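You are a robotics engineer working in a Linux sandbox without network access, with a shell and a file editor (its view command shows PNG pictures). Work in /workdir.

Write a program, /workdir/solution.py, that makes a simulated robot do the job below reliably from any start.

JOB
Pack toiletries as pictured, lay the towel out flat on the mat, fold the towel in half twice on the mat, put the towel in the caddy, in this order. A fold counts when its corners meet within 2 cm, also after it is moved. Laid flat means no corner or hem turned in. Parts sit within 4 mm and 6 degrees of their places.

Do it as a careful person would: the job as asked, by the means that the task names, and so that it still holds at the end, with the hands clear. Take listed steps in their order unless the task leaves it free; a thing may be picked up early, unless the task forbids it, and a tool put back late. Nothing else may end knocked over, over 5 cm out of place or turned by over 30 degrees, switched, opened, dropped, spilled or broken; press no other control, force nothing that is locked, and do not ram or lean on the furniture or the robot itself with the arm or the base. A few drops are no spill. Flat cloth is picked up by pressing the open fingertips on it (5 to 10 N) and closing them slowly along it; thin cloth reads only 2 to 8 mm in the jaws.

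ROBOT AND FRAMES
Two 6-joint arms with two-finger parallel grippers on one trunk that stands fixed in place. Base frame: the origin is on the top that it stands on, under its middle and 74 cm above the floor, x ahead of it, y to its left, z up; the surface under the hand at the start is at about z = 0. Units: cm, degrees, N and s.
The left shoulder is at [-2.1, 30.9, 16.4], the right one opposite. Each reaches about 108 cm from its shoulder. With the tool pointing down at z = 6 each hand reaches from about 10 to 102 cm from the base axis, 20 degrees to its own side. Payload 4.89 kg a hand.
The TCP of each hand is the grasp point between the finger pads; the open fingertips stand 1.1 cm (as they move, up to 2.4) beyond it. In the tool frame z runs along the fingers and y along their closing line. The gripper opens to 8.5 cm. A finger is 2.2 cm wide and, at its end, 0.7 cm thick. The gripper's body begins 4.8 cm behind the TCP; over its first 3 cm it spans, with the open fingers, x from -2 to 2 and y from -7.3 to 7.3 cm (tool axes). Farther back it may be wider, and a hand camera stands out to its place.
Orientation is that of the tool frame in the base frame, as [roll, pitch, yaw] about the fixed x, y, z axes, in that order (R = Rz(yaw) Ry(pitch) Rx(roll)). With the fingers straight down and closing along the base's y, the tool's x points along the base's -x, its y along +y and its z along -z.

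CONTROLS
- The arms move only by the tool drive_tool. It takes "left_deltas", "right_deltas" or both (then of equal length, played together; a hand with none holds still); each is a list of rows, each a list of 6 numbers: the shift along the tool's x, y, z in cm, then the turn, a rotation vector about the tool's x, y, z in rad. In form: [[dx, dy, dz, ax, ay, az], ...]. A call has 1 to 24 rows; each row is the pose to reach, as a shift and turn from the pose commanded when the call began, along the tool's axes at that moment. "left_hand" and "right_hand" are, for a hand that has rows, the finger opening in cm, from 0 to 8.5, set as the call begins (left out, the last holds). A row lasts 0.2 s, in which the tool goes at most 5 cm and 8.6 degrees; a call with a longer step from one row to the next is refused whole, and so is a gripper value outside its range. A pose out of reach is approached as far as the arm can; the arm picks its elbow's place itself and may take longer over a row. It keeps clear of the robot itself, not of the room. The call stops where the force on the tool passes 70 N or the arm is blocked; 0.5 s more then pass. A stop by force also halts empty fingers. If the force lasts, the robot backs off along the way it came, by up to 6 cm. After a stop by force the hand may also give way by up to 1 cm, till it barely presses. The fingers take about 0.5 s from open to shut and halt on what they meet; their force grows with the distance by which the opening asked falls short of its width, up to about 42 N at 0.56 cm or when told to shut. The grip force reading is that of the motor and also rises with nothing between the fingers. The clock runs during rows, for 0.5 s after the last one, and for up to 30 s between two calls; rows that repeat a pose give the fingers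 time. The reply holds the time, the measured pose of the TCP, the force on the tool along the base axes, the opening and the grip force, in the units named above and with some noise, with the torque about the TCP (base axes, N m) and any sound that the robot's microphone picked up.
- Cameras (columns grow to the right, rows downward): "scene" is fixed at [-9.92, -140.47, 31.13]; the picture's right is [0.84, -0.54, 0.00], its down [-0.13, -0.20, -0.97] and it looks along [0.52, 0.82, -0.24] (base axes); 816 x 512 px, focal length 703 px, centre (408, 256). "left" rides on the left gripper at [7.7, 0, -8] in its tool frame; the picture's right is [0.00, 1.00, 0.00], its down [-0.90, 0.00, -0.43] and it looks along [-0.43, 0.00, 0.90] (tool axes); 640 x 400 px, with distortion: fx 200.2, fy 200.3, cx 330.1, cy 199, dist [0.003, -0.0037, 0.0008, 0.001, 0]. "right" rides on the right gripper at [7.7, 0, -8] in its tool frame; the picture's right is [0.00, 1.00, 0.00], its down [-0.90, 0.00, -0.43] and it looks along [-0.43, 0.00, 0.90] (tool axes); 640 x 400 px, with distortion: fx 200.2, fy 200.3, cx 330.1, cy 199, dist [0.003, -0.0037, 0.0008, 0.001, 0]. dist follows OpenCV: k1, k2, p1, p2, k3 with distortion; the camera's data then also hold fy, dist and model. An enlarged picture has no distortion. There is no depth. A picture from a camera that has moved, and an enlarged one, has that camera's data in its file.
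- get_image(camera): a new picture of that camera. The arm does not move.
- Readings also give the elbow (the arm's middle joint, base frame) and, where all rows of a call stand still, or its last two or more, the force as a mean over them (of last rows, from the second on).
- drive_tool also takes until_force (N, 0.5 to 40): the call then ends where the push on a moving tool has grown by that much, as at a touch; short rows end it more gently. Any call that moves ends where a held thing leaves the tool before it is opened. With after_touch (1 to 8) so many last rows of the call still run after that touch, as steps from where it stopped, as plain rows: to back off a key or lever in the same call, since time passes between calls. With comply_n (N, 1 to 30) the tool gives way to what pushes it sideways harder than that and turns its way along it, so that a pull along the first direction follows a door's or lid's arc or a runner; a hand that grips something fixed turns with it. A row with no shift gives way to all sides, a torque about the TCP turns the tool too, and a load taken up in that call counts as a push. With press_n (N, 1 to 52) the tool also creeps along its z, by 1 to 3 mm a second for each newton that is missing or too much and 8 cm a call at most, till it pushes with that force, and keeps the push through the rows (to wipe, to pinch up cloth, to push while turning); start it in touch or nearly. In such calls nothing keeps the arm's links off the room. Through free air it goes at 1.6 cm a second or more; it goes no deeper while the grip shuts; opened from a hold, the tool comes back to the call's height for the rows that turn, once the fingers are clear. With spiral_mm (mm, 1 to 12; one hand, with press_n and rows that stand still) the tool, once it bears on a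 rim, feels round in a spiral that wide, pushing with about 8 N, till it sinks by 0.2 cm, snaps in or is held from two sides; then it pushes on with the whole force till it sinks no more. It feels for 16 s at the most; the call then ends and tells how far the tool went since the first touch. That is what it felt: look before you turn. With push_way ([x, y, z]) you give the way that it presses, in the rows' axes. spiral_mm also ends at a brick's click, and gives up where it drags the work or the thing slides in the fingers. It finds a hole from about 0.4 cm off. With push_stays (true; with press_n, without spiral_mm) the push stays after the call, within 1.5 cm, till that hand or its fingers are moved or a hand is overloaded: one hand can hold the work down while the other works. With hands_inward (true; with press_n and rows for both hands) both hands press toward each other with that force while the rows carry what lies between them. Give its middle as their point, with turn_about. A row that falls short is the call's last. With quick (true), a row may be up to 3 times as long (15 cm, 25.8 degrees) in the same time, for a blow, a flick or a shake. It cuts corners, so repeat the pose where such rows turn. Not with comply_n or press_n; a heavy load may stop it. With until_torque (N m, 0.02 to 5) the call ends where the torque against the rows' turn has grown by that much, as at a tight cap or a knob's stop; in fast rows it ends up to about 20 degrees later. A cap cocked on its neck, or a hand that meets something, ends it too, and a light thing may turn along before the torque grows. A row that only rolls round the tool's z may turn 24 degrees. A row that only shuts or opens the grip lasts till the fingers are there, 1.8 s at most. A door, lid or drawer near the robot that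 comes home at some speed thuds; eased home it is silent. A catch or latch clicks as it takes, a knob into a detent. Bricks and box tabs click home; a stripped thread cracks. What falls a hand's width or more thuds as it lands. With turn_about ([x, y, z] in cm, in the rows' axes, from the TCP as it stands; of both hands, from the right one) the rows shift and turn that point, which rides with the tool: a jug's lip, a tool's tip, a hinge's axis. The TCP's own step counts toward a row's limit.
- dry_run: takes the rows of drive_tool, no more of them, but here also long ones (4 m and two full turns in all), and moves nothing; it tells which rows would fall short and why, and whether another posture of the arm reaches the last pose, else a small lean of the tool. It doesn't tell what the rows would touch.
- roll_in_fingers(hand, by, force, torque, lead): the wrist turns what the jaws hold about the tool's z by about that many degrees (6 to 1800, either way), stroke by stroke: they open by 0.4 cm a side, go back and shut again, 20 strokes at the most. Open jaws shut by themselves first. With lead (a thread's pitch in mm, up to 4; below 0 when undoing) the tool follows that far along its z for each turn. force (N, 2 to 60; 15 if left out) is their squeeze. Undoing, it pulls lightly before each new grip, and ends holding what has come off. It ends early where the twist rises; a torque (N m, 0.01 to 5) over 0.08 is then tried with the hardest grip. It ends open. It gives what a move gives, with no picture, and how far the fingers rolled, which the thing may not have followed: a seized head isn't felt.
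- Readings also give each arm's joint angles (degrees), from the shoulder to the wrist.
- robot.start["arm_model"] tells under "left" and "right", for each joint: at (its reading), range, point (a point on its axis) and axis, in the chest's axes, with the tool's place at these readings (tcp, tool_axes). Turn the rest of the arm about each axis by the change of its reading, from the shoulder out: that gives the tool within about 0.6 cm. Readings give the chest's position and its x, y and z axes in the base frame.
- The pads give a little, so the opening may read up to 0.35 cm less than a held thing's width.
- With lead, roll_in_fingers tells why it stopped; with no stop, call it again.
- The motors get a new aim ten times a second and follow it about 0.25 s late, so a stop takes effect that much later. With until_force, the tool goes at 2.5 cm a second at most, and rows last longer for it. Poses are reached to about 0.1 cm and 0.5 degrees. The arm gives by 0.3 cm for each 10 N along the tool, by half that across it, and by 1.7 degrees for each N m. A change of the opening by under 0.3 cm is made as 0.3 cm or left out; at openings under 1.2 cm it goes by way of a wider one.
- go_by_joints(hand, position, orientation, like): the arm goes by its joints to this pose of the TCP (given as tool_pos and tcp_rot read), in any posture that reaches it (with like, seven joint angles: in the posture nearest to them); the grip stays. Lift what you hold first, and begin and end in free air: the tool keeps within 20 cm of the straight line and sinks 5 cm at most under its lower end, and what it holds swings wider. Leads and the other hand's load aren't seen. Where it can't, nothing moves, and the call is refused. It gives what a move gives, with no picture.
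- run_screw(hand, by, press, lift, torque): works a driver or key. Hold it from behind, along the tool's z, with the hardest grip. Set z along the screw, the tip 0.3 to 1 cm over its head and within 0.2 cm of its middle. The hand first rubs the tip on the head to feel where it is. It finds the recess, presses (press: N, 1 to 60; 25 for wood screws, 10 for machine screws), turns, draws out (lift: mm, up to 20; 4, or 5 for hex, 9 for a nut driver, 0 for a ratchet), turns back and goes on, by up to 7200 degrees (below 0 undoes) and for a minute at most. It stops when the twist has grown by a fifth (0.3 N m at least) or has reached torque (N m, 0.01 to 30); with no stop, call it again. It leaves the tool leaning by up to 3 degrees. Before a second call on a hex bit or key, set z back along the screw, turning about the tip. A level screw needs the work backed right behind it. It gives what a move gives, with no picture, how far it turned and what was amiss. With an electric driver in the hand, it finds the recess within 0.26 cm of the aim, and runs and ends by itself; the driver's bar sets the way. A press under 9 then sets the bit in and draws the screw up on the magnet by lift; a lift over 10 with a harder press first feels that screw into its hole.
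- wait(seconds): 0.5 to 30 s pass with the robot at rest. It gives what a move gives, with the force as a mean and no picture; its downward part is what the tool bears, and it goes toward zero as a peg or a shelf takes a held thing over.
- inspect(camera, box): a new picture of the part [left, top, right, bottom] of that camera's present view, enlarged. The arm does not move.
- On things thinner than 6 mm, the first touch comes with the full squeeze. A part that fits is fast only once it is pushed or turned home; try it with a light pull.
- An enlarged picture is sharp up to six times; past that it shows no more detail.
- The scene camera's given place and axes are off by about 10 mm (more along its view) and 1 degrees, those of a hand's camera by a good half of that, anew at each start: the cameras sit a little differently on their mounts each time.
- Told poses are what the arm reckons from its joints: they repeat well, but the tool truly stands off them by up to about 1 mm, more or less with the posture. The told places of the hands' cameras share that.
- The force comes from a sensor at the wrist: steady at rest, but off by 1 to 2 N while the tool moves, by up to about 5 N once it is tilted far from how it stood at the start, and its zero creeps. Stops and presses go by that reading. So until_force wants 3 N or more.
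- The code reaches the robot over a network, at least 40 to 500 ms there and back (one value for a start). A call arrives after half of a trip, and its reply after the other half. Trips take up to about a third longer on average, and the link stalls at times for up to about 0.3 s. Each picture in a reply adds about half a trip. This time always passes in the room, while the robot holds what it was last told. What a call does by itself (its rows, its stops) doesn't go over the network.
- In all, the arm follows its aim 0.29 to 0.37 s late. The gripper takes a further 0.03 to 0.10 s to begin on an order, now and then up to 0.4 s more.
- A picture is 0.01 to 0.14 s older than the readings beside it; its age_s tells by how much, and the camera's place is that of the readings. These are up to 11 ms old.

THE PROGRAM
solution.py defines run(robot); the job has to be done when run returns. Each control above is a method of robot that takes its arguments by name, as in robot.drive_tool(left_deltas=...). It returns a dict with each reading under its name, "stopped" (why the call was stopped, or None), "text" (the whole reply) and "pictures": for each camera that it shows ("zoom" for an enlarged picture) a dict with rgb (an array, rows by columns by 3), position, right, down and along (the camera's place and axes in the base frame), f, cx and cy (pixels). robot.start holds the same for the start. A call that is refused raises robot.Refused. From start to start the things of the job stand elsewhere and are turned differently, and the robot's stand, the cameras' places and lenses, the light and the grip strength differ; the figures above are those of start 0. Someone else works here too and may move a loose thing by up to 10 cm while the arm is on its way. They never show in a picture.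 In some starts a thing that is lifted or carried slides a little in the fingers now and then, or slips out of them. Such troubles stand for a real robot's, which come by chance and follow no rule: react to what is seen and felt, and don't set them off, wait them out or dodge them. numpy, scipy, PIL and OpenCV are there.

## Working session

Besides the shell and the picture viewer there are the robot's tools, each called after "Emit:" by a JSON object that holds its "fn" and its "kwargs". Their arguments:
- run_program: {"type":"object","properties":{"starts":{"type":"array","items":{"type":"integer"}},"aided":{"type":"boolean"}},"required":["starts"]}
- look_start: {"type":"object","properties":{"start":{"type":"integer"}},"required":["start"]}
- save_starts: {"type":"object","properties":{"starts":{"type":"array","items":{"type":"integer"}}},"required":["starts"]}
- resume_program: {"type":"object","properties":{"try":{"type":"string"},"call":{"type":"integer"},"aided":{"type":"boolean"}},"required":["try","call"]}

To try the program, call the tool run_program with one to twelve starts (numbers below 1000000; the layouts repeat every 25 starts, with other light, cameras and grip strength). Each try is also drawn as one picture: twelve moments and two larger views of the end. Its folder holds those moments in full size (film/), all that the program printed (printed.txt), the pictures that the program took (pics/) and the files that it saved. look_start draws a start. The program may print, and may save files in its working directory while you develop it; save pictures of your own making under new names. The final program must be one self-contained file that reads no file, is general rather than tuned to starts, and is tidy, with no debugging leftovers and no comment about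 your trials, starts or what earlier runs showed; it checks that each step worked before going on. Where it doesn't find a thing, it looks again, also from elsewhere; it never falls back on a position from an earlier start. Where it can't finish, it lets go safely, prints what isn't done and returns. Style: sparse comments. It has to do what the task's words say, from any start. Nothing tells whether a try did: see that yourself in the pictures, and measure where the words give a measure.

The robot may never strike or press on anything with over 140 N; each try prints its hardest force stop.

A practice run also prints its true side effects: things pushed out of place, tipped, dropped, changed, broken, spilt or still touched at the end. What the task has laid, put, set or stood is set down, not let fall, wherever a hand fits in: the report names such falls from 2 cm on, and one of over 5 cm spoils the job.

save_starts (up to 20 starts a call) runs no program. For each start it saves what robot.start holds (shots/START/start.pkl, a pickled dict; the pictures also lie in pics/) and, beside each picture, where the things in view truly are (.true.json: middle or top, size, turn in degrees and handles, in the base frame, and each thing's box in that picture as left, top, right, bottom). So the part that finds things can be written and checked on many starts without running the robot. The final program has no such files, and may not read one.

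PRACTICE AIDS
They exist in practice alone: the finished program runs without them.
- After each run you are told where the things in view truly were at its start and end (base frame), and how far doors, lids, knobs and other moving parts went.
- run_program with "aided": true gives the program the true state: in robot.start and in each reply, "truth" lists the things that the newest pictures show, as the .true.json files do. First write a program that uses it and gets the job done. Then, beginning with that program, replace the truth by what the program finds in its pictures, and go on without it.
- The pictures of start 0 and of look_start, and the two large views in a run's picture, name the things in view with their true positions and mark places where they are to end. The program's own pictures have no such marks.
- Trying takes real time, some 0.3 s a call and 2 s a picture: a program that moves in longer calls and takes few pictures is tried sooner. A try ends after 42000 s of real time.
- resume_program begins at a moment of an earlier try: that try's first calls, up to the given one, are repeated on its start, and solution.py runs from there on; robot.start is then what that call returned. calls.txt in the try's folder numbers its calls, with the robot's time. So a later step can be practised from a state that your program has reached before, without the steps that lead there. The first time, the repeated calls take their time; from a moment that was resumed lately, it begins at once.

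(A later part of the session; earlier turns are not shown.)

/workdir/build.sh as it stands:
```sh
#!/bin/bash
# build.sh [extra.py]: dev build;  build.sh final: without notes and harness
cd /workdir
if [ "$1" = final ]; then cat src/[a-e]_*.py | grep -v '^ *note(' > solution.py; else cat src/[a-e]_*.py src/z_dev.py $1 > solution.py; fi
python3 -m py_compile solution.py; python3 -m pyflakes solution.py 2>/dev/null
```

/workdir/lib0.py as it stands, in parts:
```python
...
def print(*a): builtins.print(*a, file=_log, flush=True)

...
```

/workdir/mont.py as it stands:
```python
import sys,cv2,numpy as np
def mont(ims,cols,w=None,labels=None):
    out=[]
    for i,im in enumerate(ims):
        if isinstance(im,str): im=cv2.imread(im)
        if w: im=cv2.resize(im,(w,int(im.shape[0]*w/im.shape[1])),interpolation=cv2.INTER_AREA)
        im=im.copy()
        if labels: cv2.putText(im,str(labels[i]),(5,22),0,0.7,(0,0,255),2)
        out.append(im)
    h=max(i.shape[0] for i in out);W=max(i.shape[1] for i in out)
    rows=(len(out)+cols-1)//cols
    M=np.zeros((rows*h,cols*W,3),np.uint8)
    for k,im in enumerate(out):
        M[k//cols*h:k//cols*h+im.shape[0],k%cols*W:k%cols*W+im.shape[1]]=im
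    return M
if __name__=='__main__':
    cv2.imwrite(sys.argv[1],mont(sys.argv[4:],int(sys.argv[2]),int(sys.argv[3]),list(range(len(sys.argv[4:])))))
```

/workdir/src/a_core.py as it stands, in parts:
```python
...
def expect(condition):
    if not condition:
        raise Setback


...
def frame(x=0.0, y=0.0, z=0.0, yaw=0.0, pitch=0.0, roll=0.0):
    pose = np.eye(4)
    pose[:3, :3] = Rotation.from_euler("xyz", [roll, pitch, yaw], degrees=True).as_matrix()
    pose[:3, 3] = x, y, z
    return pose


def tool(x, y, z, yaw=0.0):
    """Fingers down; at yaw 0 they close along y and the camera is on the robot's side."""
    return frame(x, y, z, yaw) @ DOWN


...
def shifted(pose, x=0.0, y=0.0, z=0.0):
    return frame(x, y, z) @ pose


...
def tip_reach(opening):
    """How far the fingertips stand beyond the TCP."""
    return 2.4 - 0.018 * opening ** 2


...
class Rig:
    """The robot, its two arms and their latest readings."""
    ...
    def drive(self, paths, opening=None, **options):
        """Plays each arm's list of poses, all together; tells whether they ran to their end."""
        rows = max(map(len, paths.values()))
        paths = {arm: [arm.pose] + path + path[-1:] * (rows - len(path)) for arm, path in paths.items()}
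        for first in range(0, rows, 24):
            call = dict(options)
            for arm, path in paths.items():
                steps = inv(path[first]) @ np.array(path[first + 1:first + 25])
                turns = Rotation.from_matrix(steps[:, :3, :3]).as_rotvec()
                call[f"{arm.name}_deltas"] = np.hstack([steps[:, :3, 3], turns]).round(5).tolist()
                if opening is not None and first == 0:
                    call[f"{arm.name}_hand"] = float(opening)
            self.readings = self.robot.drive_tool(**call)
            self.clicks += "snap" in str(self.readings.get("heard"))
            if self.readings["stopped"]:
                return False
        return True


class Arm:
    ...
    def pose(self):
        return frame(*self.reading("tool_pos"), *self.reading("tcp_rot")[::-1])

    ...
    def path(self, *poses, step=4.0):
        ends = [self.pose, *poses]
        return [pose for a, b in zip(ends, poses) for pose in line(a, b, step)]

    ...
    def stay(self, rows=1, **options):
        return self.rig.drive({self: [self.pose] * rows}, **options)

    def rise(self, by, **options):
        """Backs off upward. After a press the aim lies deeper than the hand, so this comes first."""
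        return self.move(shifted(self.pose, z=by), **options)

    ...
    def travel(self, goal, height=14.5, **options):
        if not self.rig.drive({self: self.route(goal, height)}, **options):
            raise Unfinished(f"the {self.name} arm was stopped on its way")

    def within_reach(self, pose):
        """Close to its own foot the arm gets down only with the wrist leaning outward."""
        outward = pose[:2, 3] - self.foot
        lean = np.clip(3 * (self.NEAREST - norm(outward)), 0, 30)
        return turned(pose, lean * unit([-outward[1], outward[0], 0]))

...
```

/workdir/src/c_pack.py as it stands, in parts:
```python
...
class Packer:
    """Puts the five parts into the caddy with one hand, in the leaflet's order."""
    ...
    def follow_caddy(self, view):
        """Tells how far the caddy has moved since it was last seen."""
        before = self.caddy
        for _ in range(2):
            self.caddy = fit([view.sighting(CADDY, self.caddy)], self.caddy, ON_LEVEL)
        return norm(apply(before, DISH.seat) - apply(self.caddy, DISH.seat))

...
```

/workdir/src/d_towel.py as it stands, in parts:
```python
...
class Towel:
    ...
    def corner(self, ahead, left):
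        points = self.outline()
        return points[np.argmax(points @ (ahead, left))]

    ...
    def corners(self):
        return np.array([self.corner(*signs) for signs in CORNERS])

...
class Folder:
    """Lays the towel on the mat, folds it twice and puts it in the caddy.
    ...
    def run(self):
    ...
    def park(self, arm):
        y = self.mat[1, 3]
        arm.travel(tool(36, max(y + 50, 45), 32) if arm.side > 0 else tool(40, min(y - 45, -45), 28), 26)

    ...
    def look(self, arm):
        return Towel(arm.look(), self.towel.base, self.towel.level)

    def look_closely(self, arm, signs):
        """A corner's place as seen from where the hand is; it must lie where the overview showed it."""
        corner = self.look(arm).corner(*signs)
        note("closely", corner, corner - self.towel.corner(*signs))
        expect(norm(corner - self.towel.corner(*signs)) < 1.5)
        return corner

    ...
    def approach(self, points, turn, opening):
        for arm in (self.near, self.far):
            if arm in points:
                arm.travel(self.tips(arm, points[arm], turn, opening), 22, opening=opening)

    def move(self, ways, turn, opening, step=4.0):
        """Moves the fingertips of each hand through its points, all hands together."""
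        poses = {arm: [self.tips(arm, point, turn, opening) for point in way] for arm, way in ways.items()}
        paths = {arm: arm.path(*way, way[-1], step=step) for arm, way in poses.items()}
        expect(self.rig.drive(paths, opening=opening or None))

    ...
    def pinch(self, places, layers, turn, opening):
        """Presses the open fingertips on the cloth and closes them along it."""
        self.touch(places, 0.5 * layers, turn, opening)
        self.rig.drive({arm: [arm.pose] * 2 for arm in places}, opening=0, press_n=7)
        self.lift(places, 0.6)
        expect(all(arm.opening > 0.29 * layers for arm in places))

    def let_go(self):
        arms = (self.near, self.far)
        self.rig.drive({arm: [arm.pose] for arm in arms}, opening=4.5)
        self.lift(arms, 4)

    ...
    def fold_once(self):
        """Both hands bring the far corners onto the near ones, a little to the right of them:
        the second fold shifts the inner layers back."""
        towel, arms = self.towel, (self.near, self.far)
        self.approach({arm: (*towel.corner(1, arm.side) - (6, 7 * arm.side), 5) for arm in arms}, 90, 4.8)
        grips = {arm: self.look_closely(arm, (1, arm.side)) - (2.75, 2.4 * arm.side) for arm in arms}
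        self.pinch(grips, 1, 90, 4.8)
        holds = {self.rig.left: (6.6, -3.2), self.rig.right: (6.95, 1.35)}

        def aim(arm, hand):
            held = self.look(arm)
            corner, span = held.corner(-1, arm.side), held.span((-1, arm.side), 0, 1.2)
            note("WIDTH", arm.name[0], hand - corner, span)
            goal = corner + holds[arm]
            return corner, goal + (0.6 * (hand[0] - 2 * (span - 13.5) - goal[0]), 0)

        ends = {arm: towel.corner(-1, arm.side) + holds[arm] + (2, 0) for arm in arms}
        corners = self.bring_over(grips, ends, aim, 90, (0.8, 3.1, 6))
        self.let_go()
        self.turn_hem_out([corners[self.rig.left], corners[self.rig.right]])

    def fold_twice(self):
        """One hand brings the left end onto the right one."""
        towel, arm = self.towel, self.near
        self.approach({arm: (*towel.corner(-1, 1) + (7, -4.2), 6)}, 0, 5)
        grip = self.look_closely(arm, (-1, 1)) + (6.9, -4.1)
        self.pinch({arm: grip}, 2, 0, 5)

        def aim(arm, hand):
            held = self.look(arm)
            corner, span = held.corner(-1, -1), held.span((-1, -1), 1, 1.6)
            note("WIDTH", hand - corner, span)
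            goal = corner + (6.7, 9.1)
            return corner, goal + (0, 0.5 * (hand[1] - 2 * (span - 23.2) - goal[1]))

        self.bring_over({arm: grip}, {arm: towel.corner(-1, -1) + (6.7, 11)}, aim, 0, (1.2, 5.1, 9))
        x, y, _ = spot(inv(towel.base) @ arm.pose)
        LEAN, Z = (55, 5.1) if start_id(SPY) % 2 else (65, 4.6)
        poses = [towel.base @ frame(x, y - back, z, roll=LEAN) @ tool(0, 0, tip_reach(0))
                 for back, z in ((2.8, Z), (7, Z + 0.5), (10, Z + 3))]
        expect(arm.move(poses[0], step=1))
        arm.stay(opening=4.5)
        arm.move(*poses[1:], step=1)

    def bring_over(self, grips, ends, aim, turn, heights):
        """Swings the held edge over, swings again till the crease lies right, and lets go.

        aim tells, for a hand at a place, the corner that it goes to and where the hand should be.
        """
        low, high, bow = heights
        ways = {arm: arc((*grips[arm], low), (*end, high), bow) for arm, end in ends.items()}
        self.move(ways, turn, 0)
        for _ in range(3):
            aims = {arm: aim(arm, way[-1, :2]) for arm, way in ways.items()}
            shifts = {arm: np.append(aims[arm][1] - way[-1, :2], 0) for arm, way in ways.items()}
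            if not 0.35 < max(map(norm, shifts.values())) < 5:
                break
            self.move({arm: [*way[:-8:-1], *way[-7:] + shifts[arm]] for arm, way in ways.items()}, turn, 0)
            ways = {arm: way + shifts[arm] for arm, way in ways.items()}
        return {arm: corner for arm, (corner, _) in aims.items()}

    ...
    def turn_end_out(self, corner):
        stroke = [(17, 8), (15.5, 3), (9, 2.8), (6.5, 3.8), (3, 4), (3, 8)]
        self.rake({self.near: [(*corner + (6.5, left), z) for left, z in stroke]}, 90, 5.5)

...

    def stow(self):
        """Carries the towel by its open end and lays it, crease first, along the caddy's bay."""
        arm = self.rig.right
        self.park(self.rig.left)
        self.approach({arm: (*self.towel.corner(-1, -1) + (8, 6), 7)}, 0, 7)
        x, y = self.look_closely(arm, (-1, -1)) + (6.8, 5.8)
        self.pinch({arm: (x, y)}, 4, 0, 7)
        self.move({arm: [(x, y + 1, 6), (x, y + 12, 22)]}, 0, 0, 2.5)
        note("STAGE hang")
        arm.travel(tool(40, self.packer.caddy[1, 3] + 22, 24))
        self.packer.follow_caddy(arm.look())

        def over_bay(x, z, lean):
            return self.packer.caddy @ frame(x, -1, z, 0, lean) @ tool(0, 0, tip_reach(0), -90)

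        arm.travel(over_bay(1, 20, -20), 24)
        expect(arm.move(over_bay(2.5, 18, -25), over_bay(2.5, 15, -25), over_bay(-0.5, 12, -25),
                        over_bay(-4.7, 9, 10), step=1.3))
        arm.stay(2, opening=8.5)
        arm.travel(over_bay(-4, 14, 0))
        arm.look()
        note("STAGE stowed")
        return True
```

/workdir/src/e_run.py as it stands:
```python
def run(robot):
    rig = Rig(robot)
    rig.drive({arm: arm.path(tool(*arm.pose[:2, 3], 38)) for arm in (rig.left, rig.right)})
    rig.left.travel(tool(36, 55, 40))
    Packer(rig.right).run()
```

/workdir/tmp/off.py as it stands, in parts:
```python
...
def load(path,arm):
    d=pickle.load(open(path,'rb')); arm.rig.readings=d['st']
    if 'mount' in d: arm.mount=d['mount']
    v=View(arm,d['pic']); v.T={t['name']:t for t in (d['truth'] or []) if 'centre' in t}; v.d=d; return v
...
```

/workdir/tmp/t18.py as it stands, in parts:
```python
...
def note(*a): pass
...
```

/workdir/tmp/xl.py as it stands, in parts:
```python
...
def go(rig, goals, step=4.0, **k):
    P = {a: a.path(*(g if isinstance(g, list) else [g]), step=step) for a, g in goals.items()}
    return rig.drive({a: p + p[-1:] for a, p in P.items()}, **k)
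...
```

```bash
cd /workdir && ls; ls shots | tr '\n' ' '; python3 - <<'E'
import json,glob
for s in range(25):
    d={}
    for f in glob.glob(f'shots/{s}/pics/*.true.json')+glob.glob(f'shots/{s}/*.true.json'):
        j=json.load(open(f))
        for t in (j if isinstance(j,list) else j.get('things',[])):
            d[t['name']]=t
    c=d.get('caddy',{}); print(s,c.get('centre'),c.get('yaw'), d.get('mat',{}).get('top'))
E
grep -h "out of reach" runs/051_*/log.txt | cut -c1-600 | head -4
```

```text
__pycache__
build.sh
crop.py
ends.py
exp1.py
last.sh
lg.sh
lib0.py
mkstate.py
mont.py
pics
rl.sh
runs
s2.py
see.py
shots
sm.sh
solution.py
src
st.py
start0
tab.py
tab2.py
tmp
tr.py
xb.sh
0 1 10 11 12 13 14 15 16 17 18 19 2 20 21 22 23 24 25 26 27 28 29 3 4 5 50 6 7 75 8 9 0 None -90.0 [38.5, -33.0, 0.2]
1 None -91.0 [38.5, -33.0, 0.2]
2 None -88.0 [38.5, -3.0, 0.2]
3 None -90.0 [38.5, 17.0, 0.2]
4 None -92.0 [38.5, 7.0, 0.2]
5 None -90.0 [38.5, 17.0, 0.2]
6 None -89.0 [38.5, -33.0, 0.2]
7 None -89.0 [38.5, 17.0, 0.2]
8 None -94.0 [38.5, -3.0, 0.2]
9 None -93.0 [38.5, -33.0, 0.2]
10 None -89.0 [38.5, -33.0, 0.2]
11 None -91.0 [38.5, 17.0, 0.2]
12 None -88.0 [38.5, 17.0, 0.2]
13 None -85.0 [38.5, -33.0, 0.2]
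14 None -89.0 [38.5, -33.0, 0.2]
15 None -90.0 [38.5, -33.0, 0.2]
16 None -90.0 [38.5, 17.0, 0.2]
17 None -93.0 [38.5, -33.0, 0.2]
18 None -89.0 [38.5, 17.0, 0.2]
19 None -92.0 [38.5, 22.0, 0.2]
20 None -95.0 [38.5, -33.0, 0.2]
21 None -88.0 [38.5, -33.0, 0.2]
22 None -89.0 [38.5, 7.0, 0.2]
23 [36.0, -43.1, 1.6] -91.0 [38.5, 17.0, 0.2]
24 None -93.0 [38.5, -3.0, 0.2]
82 stow r t=184.6 p=[34.5, -40.48, 14.77] r=[154.9, -0.1, 83.7] F=[0.6, -0.8, -0.6] o=1.56 g=20.1   ["right hand out of reach, approached as far as the arm can: row 9 (row 9: the arm would meet the robot's body; short by 0.9 cm and 0.0 degrees)"]
83 stow r t=185.5 p=[34.5, -40.48, 14.78] r=[154.9, -0.1, 83.7] F=[0.9, -0.6, -0.6] o=1.56 g=20.4   ["right hand out of reach, approached as far as the arm can: row 1 (row 1: the arm would meet the robot's body; short by 0.3 cm and 7.0 degrees)"]
85 rise r t=187.9 p=[34.52, -40.49, 17.19] r=[155.0, 0.0, 83.8] F=[1.0, -0.1, -1.3] o=8.53 g=0.0   ["right hand out of reach, approached as far as the arm can: row 1 (row 1: the arm would meet the robot's body; short by 0.6 cm and 0.0 degrees)"]
86 pat r t=188.8 p=[34.39, -40.47, 17.15] r=[155.0, 0.0, 84.3] F=[0.9, 0.0, -1.0] o=5.04 g=0.0 {'right_hand': 5.0}  ["right hand out of reach, approached as far as the arm can: row 1 (row 1: the arm would meet the robot's body; short by 0.7 cm and 7.0 degrees)"]
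```

```bash
cd /workdir && python3 - <<'E'
import json,glob
for s in range(25):
    d={}
    for f in glob.glob(f'shots/{s}/pics/*.true.json')+glob.glob(f'shots/{s}/*.true.json'):
        j=json.load(open(f))
        for t in (j if isinstance(j,list) else j.get('things',[])):
            d.setdefault(t['name'],[]).append(t)
    c=[t for t in d['caddy'] if 'centre' in t]; print(s,c and c[0].get('centre'),c and c[0].get('yaw'))
    if s==0:
        for k in ('caddy','towel','mat'):
            for t in d[k][:2]: print(t)
E
cat runs/051_start8/printed.txt | head; ls runs/051_start8
```

```text
0 [29.3, -91.4, 1.6] -90.0
{'name': 'caddy', 'centre': [29.3, -91.4, 1.6], 'size': [19.0, 35.0, 3.2], 'yaw': -90.0, 'tilt': 0, 'foot_top_z': [0.0, 3.2], 'box': [274, 326, 679, 512]}
{'name': 'caddy', 'top': [24.6, -91.4, 0.4], 'size': [18.4, 25.0], 'yaw': -90.0}
{'name': 'towel', 'centre': [33.1, -20.4, 0.4], 'corners': [[17.3, -40.1, 0.5], [44.6, -43.6, 0.4], [48.3, -0.3, 0.3], [21.3, 3.8, 0.3]], 'top_z': 0.7, 'own_corners': [[21.3, 3.8, 0.3], [17.3, -40.1, 0.5], [44.6, -43.6, 0.4], [48.3, -0.3, 0.3]], 'lies_open': 1.0, 'box': [159, 233, 373, 305]}
{'name': 'towel', 'centre': [33.1, -20.4, 0.4], 'corners': [[17.3, -40.1, 0.5], [44.6, -43.6, 0.4], [48.3, -0.3, 0.3], [21.3, 3.8, 0.3]], 'top_z': 0.7, 'own_corners': [[21.3, 3.8, 0.3], [17.3, -40.1, 0.5], [44.6, -43.6, 0.4], [48.3, -0.3, 0.3]], 'lies_open': 1.0, 'box': [550, 126, 676, 272]}
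{'name': 'mat', 'top': [38.5, -33.0, 0.2], 'size': [55.0, 40.0], 'yaw': -90.0}
{'name': 'mat', 'top': [38.5, -33.0, 0.2], 'size': [55.0, 40.0], 'yaw': -90.0}
1 [33.5, -93.0, 1.6] -91.0
2 [32.4, -62.6, 1.6] -88.0
3 [36.1, -41.2, 1.6] -90.0
4 [35.3, -51.2, 1.6] -92.0
5 [36.5, -41.8, 1.6] -90.0
6 [34.5, -92.2, 1.6] -89.0
7 [36.3, -43.6, 1.6] -89.0
8 [31.1, -61.9, 1.6] -94.0
9 [33.4, -92.8, 1.6] -93.0
10 [33.9, -93.4, 1.6] -89.0
11 [36.2, -41.9, 1.6] -91.0
12 [36.4, -41.8, 1.6] -88.0
13 [34.4, -92.1, 1.6] -85.0
14 [33.2, -91.1, 1.6] -89.0
15 [33.6, -93.3, 1.6] -90.0
16 [36.0, -41.6, 1.6] -90.0
17 [34.6, -91.5, 1.6] -93.0
18 [35.5, -42.8, 1.6] -89.0
19 [36.5, -37.1, 1.6] -92.0
20 [26.9, -92.2, 1.6] -95.0
21 [31.5, -92.5, 1.6] -88.0
22 [33.6, -51.5, 1.6] -89.0
23 [36.0, -43.1, 1.6] -91.0
24 [34.4, -61.9, 1.6] -93.0
calls.txt
film
film.png
log.txt
pics
printed.txt
solution.py
w004_find_caddy_r.pkl
w006_find_caddy_r.pkl
w009_find_caddy_r.pkl
w011_find_caddy_r.pkl
w013_find_mat_r.pkl
w016_find_mat_l.pkl
w018_find_mat_l.pkl
w020_find_mat_l.pkl
w023_overview_r.pkl
w033_overview_r.pkl
w036_look_closely_r.pkl
w037_look_closely_l.pkl
w044_aim_r.pkl
w045_aim_l.pkl
w047_aim_r.pkl
w048_aim_l.pkl
w056_overview_r.pkl
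w064_overview_r.pkl
w074_overview_r.pkl
w082_overview_r.pkl
w090_overview_r.pkl
w100_overview_r.pkl
w110_overview_r.pkl
w118_overview_r.pkl
w126_overview_r.pkl
w134_overview_r.pkl
w144_overview_r.pkl
w152_overview_r.pkl
```

```bash
cd /workdir && grep -H "out of reach" runs/0{19,20,21,46,47,48,49,50,51}_*/log.txt | sed -E 's/runs\/([^/]*)\/log.txt:([0-9]+) ([a-z_]+) ([lr]) t=[0-9.]+ (p=\[[^]]*\]).*(\(row.*)/\1 \2 \3 \4 \5 \6/' | cut -c1-190 | awk '{k=$1" "$3; if(!(k in s)){s[k]=1; print}}' | head -40; cat ends.py; cat see.py | head -40; cat lg.sh
```

```text
046_start11 86 stow r p=[35.89, -42.95, 15.54] (row 8: the arm would meet the robot's body; short by 0.8 cm and 0.0 degrees)"]
046_start3 84 stow r p=[35.95, -42.08, 15.48] (row 8: the arm would meet the robot's body; short by 0.8 cm and 0.0 degrees)"]
046_start5 81 stow r p=[35.93, -42.74, 15.07] (row 9: the arm would meet the robot's body; short by 1.3 cm and 0.0 degrees)"]
046_start7 84 stow r p=[35.52, -44.5, 14.91] (row 9: the arm would meet the robot's body; short by 1.1 cm and 0.0 degrees)"]
048_start16 84 stow r p=[34.99, -40.08, 14.79] (row 9: the arm would meet the robot's body; short by 0.9 cm and 0.0 degrees)"]
048_start4 86 stow r p=[34.02, -49.54, 14.62] (row 9: the arm would meet the robot's body; short by 0.6 cm and 0.0 degrees)"]
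048_start7 84 stow r p=[35.49, -41.02, 14.97] (row 9: the arm would meet the robot's body; short by 1.1 cm and 0.0 degrees)"]
runs/049_start2/log.txt:4 fold2_setup l t=134.4 p=[16.09, -8.61, 24.32] r=[-180.0, 42.6, 179.9] F=[0.0, 0.0, -0.3] o=8.52 g=0.0 {'left_hand': 8.5}  ["left hand out of reach, approached as fa
049_start2 7 touch r p=[37.07, 16.25, 5.8] (row 2: the arm would meet the other arm; short by 1.6 cm and 0.0 degrees)']
050_start2 15 dev_run l p=[36.54, -20.82, 7.27] (row 5: joint 3 at its end (1 is at the shoulder); short by 0.5 cm and 0.0 degrees)']
051_start11 82 stow r p=[34.5, -40.48, 14.77] (row 9: the arm would meet the robot's body; short by 0.9 cm and 0.0 degrees)"]
051_start11 85 rise r p=[34.52, -40.49, 17.19] (row 1: the arm would meet the robot's body; short by 0.6 cm and 0.0 degrees)"]
051_start11 86 pat r p=[34.39, -40.47, 17.15] (row 1: the arm would meet the robot's body; short by 0.7 cm and 7.0 degrees)"]
051_start12 79 stow r p=[34.93, -40.5, 15.19] (row 9: the arm would meet the robot's body; short by 1.4 cm and 0.0 degrees)"]
051_start12 82 rise r p=[34.96, -40.49, 16.1] (row 1: the arm would meet the robot's body; short by 2.1 cm and 0.0 degrees)"]
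051_start12 83 pat r p=[34.97, -40.49, 16.1] (row 1: the arm would meet the robot's body; short by 0.7 cm and 7.0 degrees)"]
051_start22 71 overview l p=[36.23, -15.21, 11.79] (row 1: the arm would meet the other arm; short by 1.3 cm and 0.0 degrees)']
051_start22 90 stow r p=[34.09, -50.07, 21.54] (row 2: the arm would meet the robot's body; short by 0.4 cm and 1.0 degrees)"]
051_start23 82 stow r p=[35.21, -41.54, 15.99] (row 8: the arm would meet the robot's body; short by 1.3 cm and 0.0 degrees)"]
051_start23 85 rise r p=[35.21, -41.54, 16.62] (row 1: the arm would meet the robot's body; short by 2.4 cm and 0.0 degrees)"]
051_start23 86 pat r p=[35.21, -41.55, 16.61] (row 1: the arm would meet the robot's body; short by 0.7 cm and 7.0 degrees)"]
051_start4 71 overview l p=[34.87, -15.29, 20.81] (row 3: joint 3 at its end (1 is at the shoulder); short by 1.2 cm and 0.0 degrees)']
051_start4 73 approach l p=[34.76, -15.15, 21.34] (row 1: joint 3 at its end (1 is at the shoulder); short by 0.6 cm and 0.0 degrees)']
051_start4 91 stow r p=[34.1, -49.6, 15.54] (row 8: the arm would meet the robot's body; short by 0.6 cm and 0.0 degrees)"]
051_start4 94 rise r p=[34.1, -49.58, 16.41] (row 1: the arm would meet the robot's body; short by 2.1 cm and 0.0 degrees)"]
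import glob,pickle,cv2,sys
from mont import mont
fs=[sorted(glob.glob(d+'/w*.pkl'))[-1] for g in sys.argv[1:] for d in sorted(glob.glob(f'runs/{g}*'))]
cv2.imwrite('tmp/m.jpg',mont([pickle.load(open(f,'rb'))['pic']['rgb'][70:250,190:490,::-1] for f in fs],min(4,len(fs)),375,[f.split('start')[1][:-4] for f in fs]))
# see.py RUN_GLOB PATTERN [cols] [width]: montage of saved views -> tmp/m.jpg
import sys,glob,pickle,re,cv2
from mont import mont
fs=[f for f in sorted(glob.glob(f'runs/{sys.argv[1]}/w*.pkl')) if re.search(sys.argv[2],f.split('/')[-1])]
cv2.imwrite('tmp/m.jpg',mont([pickle.load(open(f,'rb'))['pic']['rgb'][...,::-1] for f in fs],int(sys.argv[3]) if len(sys.argv)>3 else 4,int(sys.argv[4]) if len(sys.argv)>4 else 480,[f.split('start')[1][:-4] for f in fs])); print(len(fs))
#!/bin/bash
# lg.sh RUN FROM TO : compact log between call numbers
awk -v a=$2 -v b=$3 '/^[0-9]+ /{n=$1} /^w[0-9]+/{n=substr($1,2,3)+0} n>=a&&n<=b' runs/$1/log.txt | sed -E "s/'(right|left)_hand'/h/; s/'until_force'/uf/; s/'press_n'/pn/; s/stopped in row//; s/ +/ /g; s/, /,/g; s/-?180\.0,-?0\.[01],//; s/-?179\.[89],-?0\.[01],//" | cut -c1-${4:-200}
```

```bash
cd /workdir && ./lg.sh 051_start8 33 66 170; python3 see.py 051_start8 'w0(37|45|48|56)' 2 760
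```

```text
w033_overview_r
 # sides [26.6 27.29] [43.54 43.27] [2.92 1.45 0. 0.25]
 # STAGE flat
 # jog 0.00
34 approach r t=90.8 p=[49.1,-16.98,6.97] r=[-90.2] F=[-0.1,-0.1,0.0] o=4.8 g=0.0 {h: 4.8} 
35 approach l t=95.7 p=[48.67,12.33,6.91] r=[179.8,-0.3,90.2] F=[-0.2,0.0,0.8] o=4.84 g=0.1 {h: 4.8} 
w036_look_closely_r
 # closely [ 13.71 -22.52] [0.09 0.06]
w037_look_closely_l
 # closely [13.17 20.72] [-0.1 0.04]
38 touch l t=98.1 p=[51.89,16.93,3.63] r=[90.1] F=[-0.2,0.0,0.2] o=4.84 g=0.1 {h: 4.8,'left_hand': 4.8} 
38 touch r t=98.1 p=[52.51,-21.47,3.67] r=[-89.7] F=[0.0,-0.1,0.3] o=4.8 g=0.1 {h: 4.8,'left_hand': 4.8} 
39 touch r t=99.8 p=[52.59,-21.5,2.68] r=[-89.7] F=[-0.1,-0.1,2.6] o=4.84 g=0.3 {uf: 3.5} STOP row 5 (right hand): touch 
40 touch l t=101.5 p=[51.93,16.91,2.74] r=[90.1] F=[-0.4,-0.1,2.9] o=4.84 g=0.4 {uf: 3.5} STOP row 5 (left hand): touch 
 = towel [[28.1,21.2,0.5],[27.9,-22.4,0.4],[55.3,-24.0,0.4],[54.5,19.4,0.4]] 0.9 1.0
41 pinch l t=104.4 p=[51.9,16.9,2.97] r=[179.8,0.2,90.1] F=[-0.6,-1.2,7.6] o=0.4 g=41.8 {pn: 7,h: 0.0,'left_hand': 0.0} 
41 pinch r t=104.4 p=[52.6,-21.45,2.88] r=[-89.7] F=[-1.2,-0.1,7.3] o=0.44 g=41.1 {pn: 7,h: 0.0,'left_hand': 0.0} 
 = towel [[29.7,21.1,0.5],[30.2,-23.1,0.4],[54.2,-23.9,0.3],[53.5,19.3,0.4]] 2.2 0.96
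42 lift l t=105.7 p=[51.91,16.89,3.27] r=[90.1] F=[-0.1,-0.4,0.9] o=0.4 g=41.9 
42 lift r t=105.7 p=[52.56,-21.47,3.23] r=[-89.7] F=[0.1,0.1,0.0] o=0.44 g=41.5 
 = towel [[29.7,21.1,0.5],[30.2,-23.1,0.4],[54.2,-23.9,0.3],[53.6,19.3,0.4]] 2.4 0.95
43 bring_over l t=110.8 p=[36.72,18.08,5.63] r=[-179.7,0.2,90.1] F=[0.4,-0.6,0.4] o=0.4 g=41.1 
43 bring_over r t=110.8 p=[36.84,-20.87,5.48] r=[-89.7] F=[-0.1,0.7,0.2] o=0.44 g=42.2 
 = towel [[29.5,21.0,0.5],[30.1,-23.1,0.4],[37.6,-23.2,1.5],[38.0,20.5,1.9]] 4.8 0.52
w044_aim_r
 # WIDTH r [6.74 2.08] 12.99
w045_aim_l
 # WIDTH l [ 7.36 -2.89] 13.58
46 bring_over l t=115.3 p=[36.31,17.76,5.45] r=[90.1] F=[-0.1,-2.9,0.7] o=0.4 g=42.0 
46 bring_over r t=115.3 p=[37.53,-21.64,5.52] r=[-90.2] F=[0.0,2.3,0.1] o=0.44 g=41.9 
 = towel [[29.5,21.0,0.5],[30.1,-23.1,0.4],[38.3,-23.9,1.5],[37.5,20.0,1.7]] 4.7 0.53
w047_aim_r
 # WIDTH r [7.46 1.32] 13.27
w048_aim_l
 # WIDTH l [ 7.05 -3.15] 13.53
49 let_go l t=117.5 p=[36.4,17.88,5.42] r=[90.1] F=[-0.1,0.0,0.5] o=4.51 g=0.1 {h: 4.5,'left_hand': 4.5} 
49 let_go r t=117.5 p=[37.53,-21.67,5.51] r=[179.9,-0.2,-90.2] F=[0.1,-0.2,-0.1] o=4.55 g=0.0 {h: 4.5,'left_hand': 4.5} 
 = towel [[29.5,21.0,0.5],[30.1,-23.1,0.4],[39.2,-23.5,1.7],[37.6,19.1,2.1]] 4.1 0.53
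50 lift l t=119.0 p=[36.38,17.86,9.4] r=[90.1] F=[-0.4,0.0,-0.2] o=4.51 g=0.0 
50 lift r t=119.0 p=[37.46,-21.7,9.5] r=[179.9,-0.2,-90.2] F=[0.0,0.0,-0.4] o=4.55 g=0.1 
51 rake l t=122.6 p=[40.67,13.23,8.22] r=[-179.8] F=[-0.7,0.4,0.5] o=8.03 g=0.1 {h: 8.0,'right_hand': 8.0} 
51 rake r t=122.6 p=[41.35,-16.45,8.26] r=[-179.5] F=[-0.1,-0.2,0.0] o=8.03 g=0.0 {h: 8.0,'right_hand': 8.0} 
52 rake l t=128.3 p=[29.81,13.21,6.47] r=[-179.9] F=[-0.3,0.2,0.2] o=8.03 g=0.0 {h: 8.0,'right_hand': 8.0} 
52 rake r t=128.3 p=[30.59,-16.36,6.42] r=[180.0] F=[-0.2,-0.4,-0.4] o=8.03 g=0.1 {h: 8.0,'right_hand': 8.0} 
 = towel [[29.3,21.0,0.5],[30.1,-23.1,0.5],[30.2,-23.9,1.3],[33.4,18.2,3.5]] 4.0 0.52
53 rake l t=129.6 p=[29.79,13.19,7.28] r=[-179.9] F=[0.0,-0.2,-0.2] o=8.03 g=0.0 
53 rake r t=129.6 p=[30.57,-16.38,7.23] r=[180.0] F=[0.2,-0.1,-0.6] o=8.03 g=0.0 
54 park l t=133.9 p=[35.93,47.2,31.98] r=[180.0,0.3,-179.9] F=[0.2,-0.1,-0.2] o=8.03 g=0.1 
55 overview r t=137.1 p=[41.57,1.1,28.03] r=[180.0,0.3,179.5] F=[-0.3,-0.3,0.0] o=8.51 g=0.1 {h: 8.5} 
w056_overview_r
 # sides [11.69 13.43] [44.72 43.91] [-2.47 1.28 0. 2.14]
 # STAGE once
 # jog 4.82
57 approach r t=140.8 p=[41.18,-17.13,8.26] r=[-177.9] F=[-0.2,-0.1,-0.1] o=8.03 g=0.0 {h: 8.0} 
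58 approach l t=144.7 p=[40.85,13.26,8.33] r=[-179.7,-0.4,-178.4] F=[-0.2,-0.1,0.8] o=8.03 g=0.0 {h: 8.0} 
59 rake l t=145.9 p=[40.99,13.4,8.22] r=[-177.9] F=[-0.2,0.4,0.5] o=8.03 g=0.0 {h: 8.0,'right_hand': 8.0} 
59 rake r t=145.9 p=[41.18,-17.14,8.26] r=[-177.9] F=[-0.2,-0.1,0.0] o=8.03 g=0.0 {h: 8.0,'right_hand': 8.0} 
60 rake l t=151.6 p=[30.25,12.96,6.43] r=[-177.9] F=[0.0,0.3,-0.3] o=8.03 g=0.1 {h: 8.0,'right_hand': 8.0} 
60 rake r t=151.6 p=[30.4,-17.53,6.57] r=[-179.7,-0.2,-177.9] F=[0.4,0.0,-0.3] o=8.03 g=0.0 {h: 8.0,'right_hand': 8.0} 
 = towel [[26.3,20.3,0.5],[30.6,-23.3,0.5],[30.7,-24.1,1.3],[30.8,17.8,3.5]] 4.0 0.51
61 rake l t=152.9 p=[30.23,12.96,7.24] r=[-177.9] F=[-0.1,0.0,0.1] o=8.03 g=0.1 
61 rake r t=152.9 p=[30.4,-17.53,7.33] r=[-179.7,-0.2,-177.9] F=[-0.4,-0.2,-0.6] o=8.03 g=0.0 
62 park l t=157.2 p=[35.92,47.18,32.01] r=[-179.9,0.2,-180.0] F=[-0.6,-0.2,0.1] o=8.03 g=0.1 
63 overview r t=160.5 p=[41.62,1.03,27.99] r=[179.7] F=[-0.3,-0.3,-0.2] o=8.51 g=0.0 {h: 8.5} 
w064_overview_r
 # sides [11.7 13.52] [44.32 43.62] [-3.67 1.23 0. 6.58]
 # STAGE once
65 approach r t=165.7 p=[37.07,-20.95,7.51] r=[179.7,0.1,-83.3] F=[-0.1,0.0,0.4] o=7.04 g=0.1 {h: 7.0} 
66 approach l t=170.4 p=[34.07,5.39,7.46] r=[96.4] F=[-0.4,-0.3,0.8] o=7.04 g=0.1 {h: 7.0} 
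4
```

View /workdir/tmp/m.jpg

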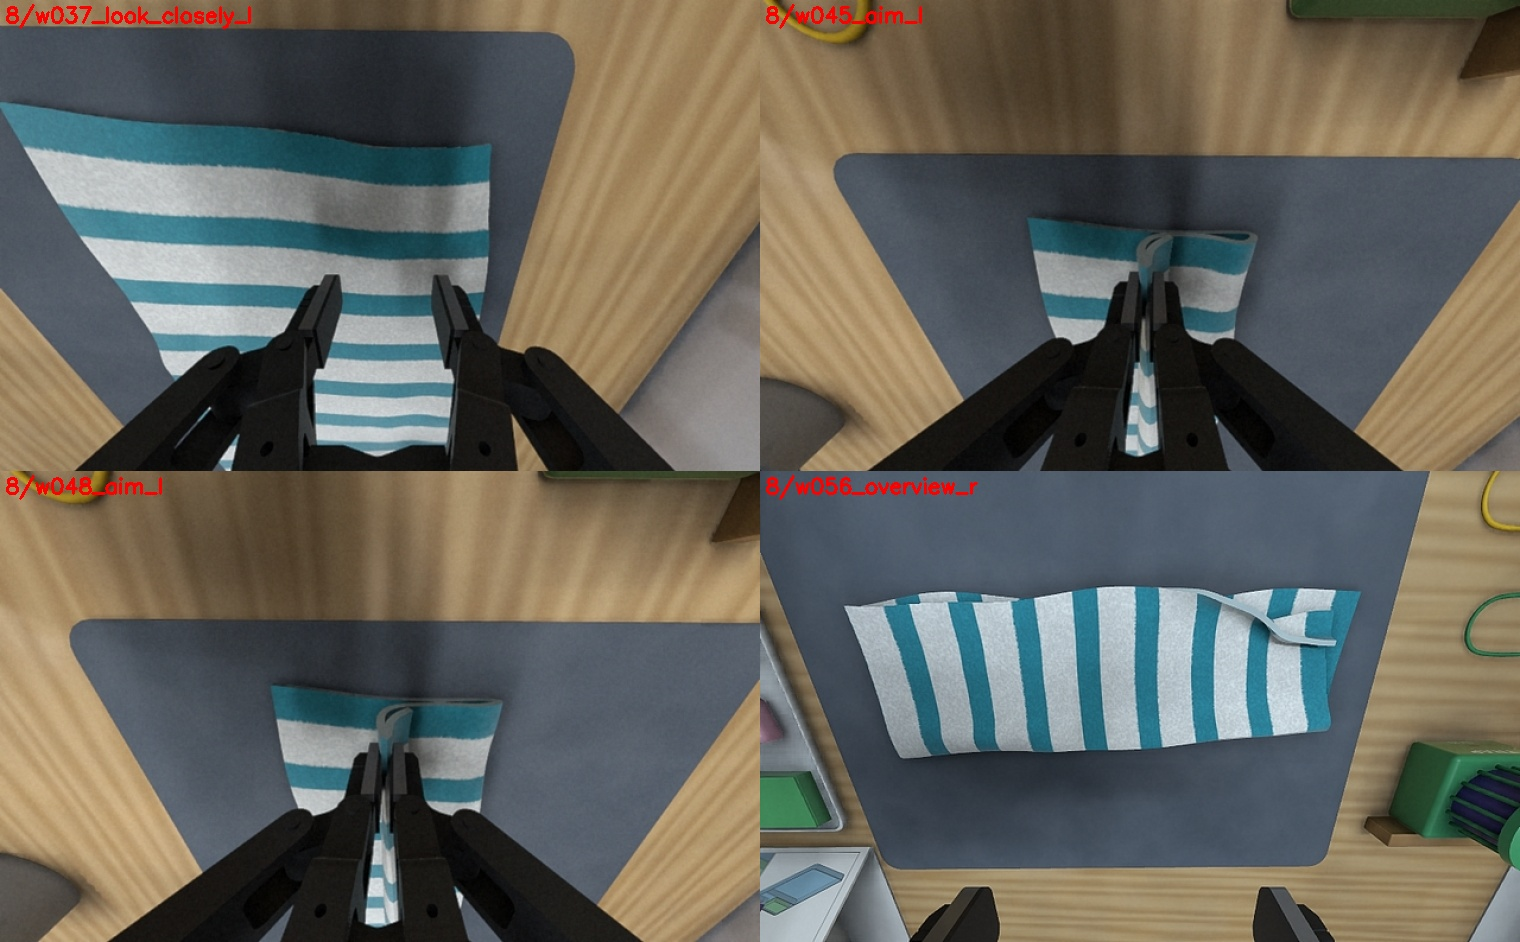

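```bash
cd /workdir && cp -r src tmp/src_051 && python3 - <<'E'
import re
p='src/d_towel.py'; s=open(p).read()
a=s.index("        self.bring_over({arm: grip}"); b=s.index("    def bring_over")
s=s[:a]+'''        corners = self.bring_over({arm: grip}, {arm: towel.corner(-1, -1) + (6.8, 11)}, aim, 0, (1.2, 5.1, 9))
        self.let_go()
        self.turn_end_out(corners[arm])

'''+s[b:]
s=s.replace("goal = corner + (6.7, 9.1)","goal = corner + (6.8, 9.1)")
s=s.replace("swings again till the crease lies right, and lets go.","and swings again till the crease lies right.").replace("edge over, and swings","edge over and swings")
s=s.replace("holds = {self.rig.left: (6.6, -3.2)","holds = {self.rig.left: (6.3, -3.2)")
a=s.index("    def stow(self)")
s=s[:a]+'''    def stow(self):
        """Carries the towel by its open end and lays it, crease first, along the caddy's bay."""
        arm = self.rig.right
        self.park(self.rig.left)
        self.approach({arm: (*self.towel.corner(-1, -1) + (7, 6), 7)}, 0, 7)
        x, y = self.look_closely(arm, (-1, -1)) + (4.8, 5.8)
        self.pinch({arm: (x, y)}, 4, 0, 7)
        self.move({arm: [(x, y + 1, 6), (x, y + 12, 22)]}, 0, 0, 2.5)
        arm.travel(tool(40, self.packer.caddy[1, 3] + 22, 24))
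        self.packer.follow_caddy(arm.look())
        note("STAGE hang")
        way = [arm.within_reach(self.packer.caddy @ frame(x, 0.9, z, -3, lean) @ tool(0, 0, 0, -90)) @ frame(z=-tip_reach(0))
               for x, z, lean in ((1, 21, -20), (1.8, 19, -23), (1.8, 15.5, -23), (-1.2, 12, -14), (-7.3, 8.2, 30),
                                  (-8.8, 5.8, 32), (-7.3, 3.5, 25), (-6.5, 2.7, 5))]
        arm.travel(way[0], 24)
        expect(arm.move(*way, step=1.2))
        arm.stay(2, opening=8.5)
        arm.rise(6)
        hump = arm.within_reach(self.packer.caddy @ tool(-7.8, 0.5, 0)) @ frame(z=-tip_reach(5))
        arm.move(shifted(hump, z=6), opening=5)
        arm.move(shifted(hump, z=0.5), step=0.5, until_force=5)
        arm.travel(self.packer.caddy @ tool(-4, -1, 16.4, -90), opening=8.5)
        arm.look()
        note("STAGE stowed")
        return True


'''
open(p,'w').write(s)
p='src/a_core.py'; s=open(p).read()
s=s.replace('''            if self.readings["stopped"]:
''','''            if self.readings["stopped"] or "out of reach" in self.readings["text"]:
''')
open(p,'w').write(s)
open('src/e_run.py','w').write('''def run(robot):
    rig = Rig(robot)
    rig.drive({arm: arm.path(tool(*arm.pose[:2, 3], 38)) for arm in (rig.left, rig.right)})
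    rig.left.travel(tool(36, 55, 40))
    packer = Packer(rig.right)
    try:
        packer.run()
        note("STAGE packed")
        Folder(rig, packer).run()
    except Unfinished as reason:
        note("UNFINISHED", reason)
''')
E
./build.sh; tail -c 300 src/c_pack.py
```

```text
 (20, 35, 52, 52):
            arm.stay(4, press_n=force)
            note("push", spot(arm.pose) - spot(top))
            if arm.rig.clicks > clicks:
                break
        home = arm.rig.clicks > clicks or arm.pose[2, 3] < top[2, 3] + 0.15
        arm.rise(4, step=2)
        expect(home)
```

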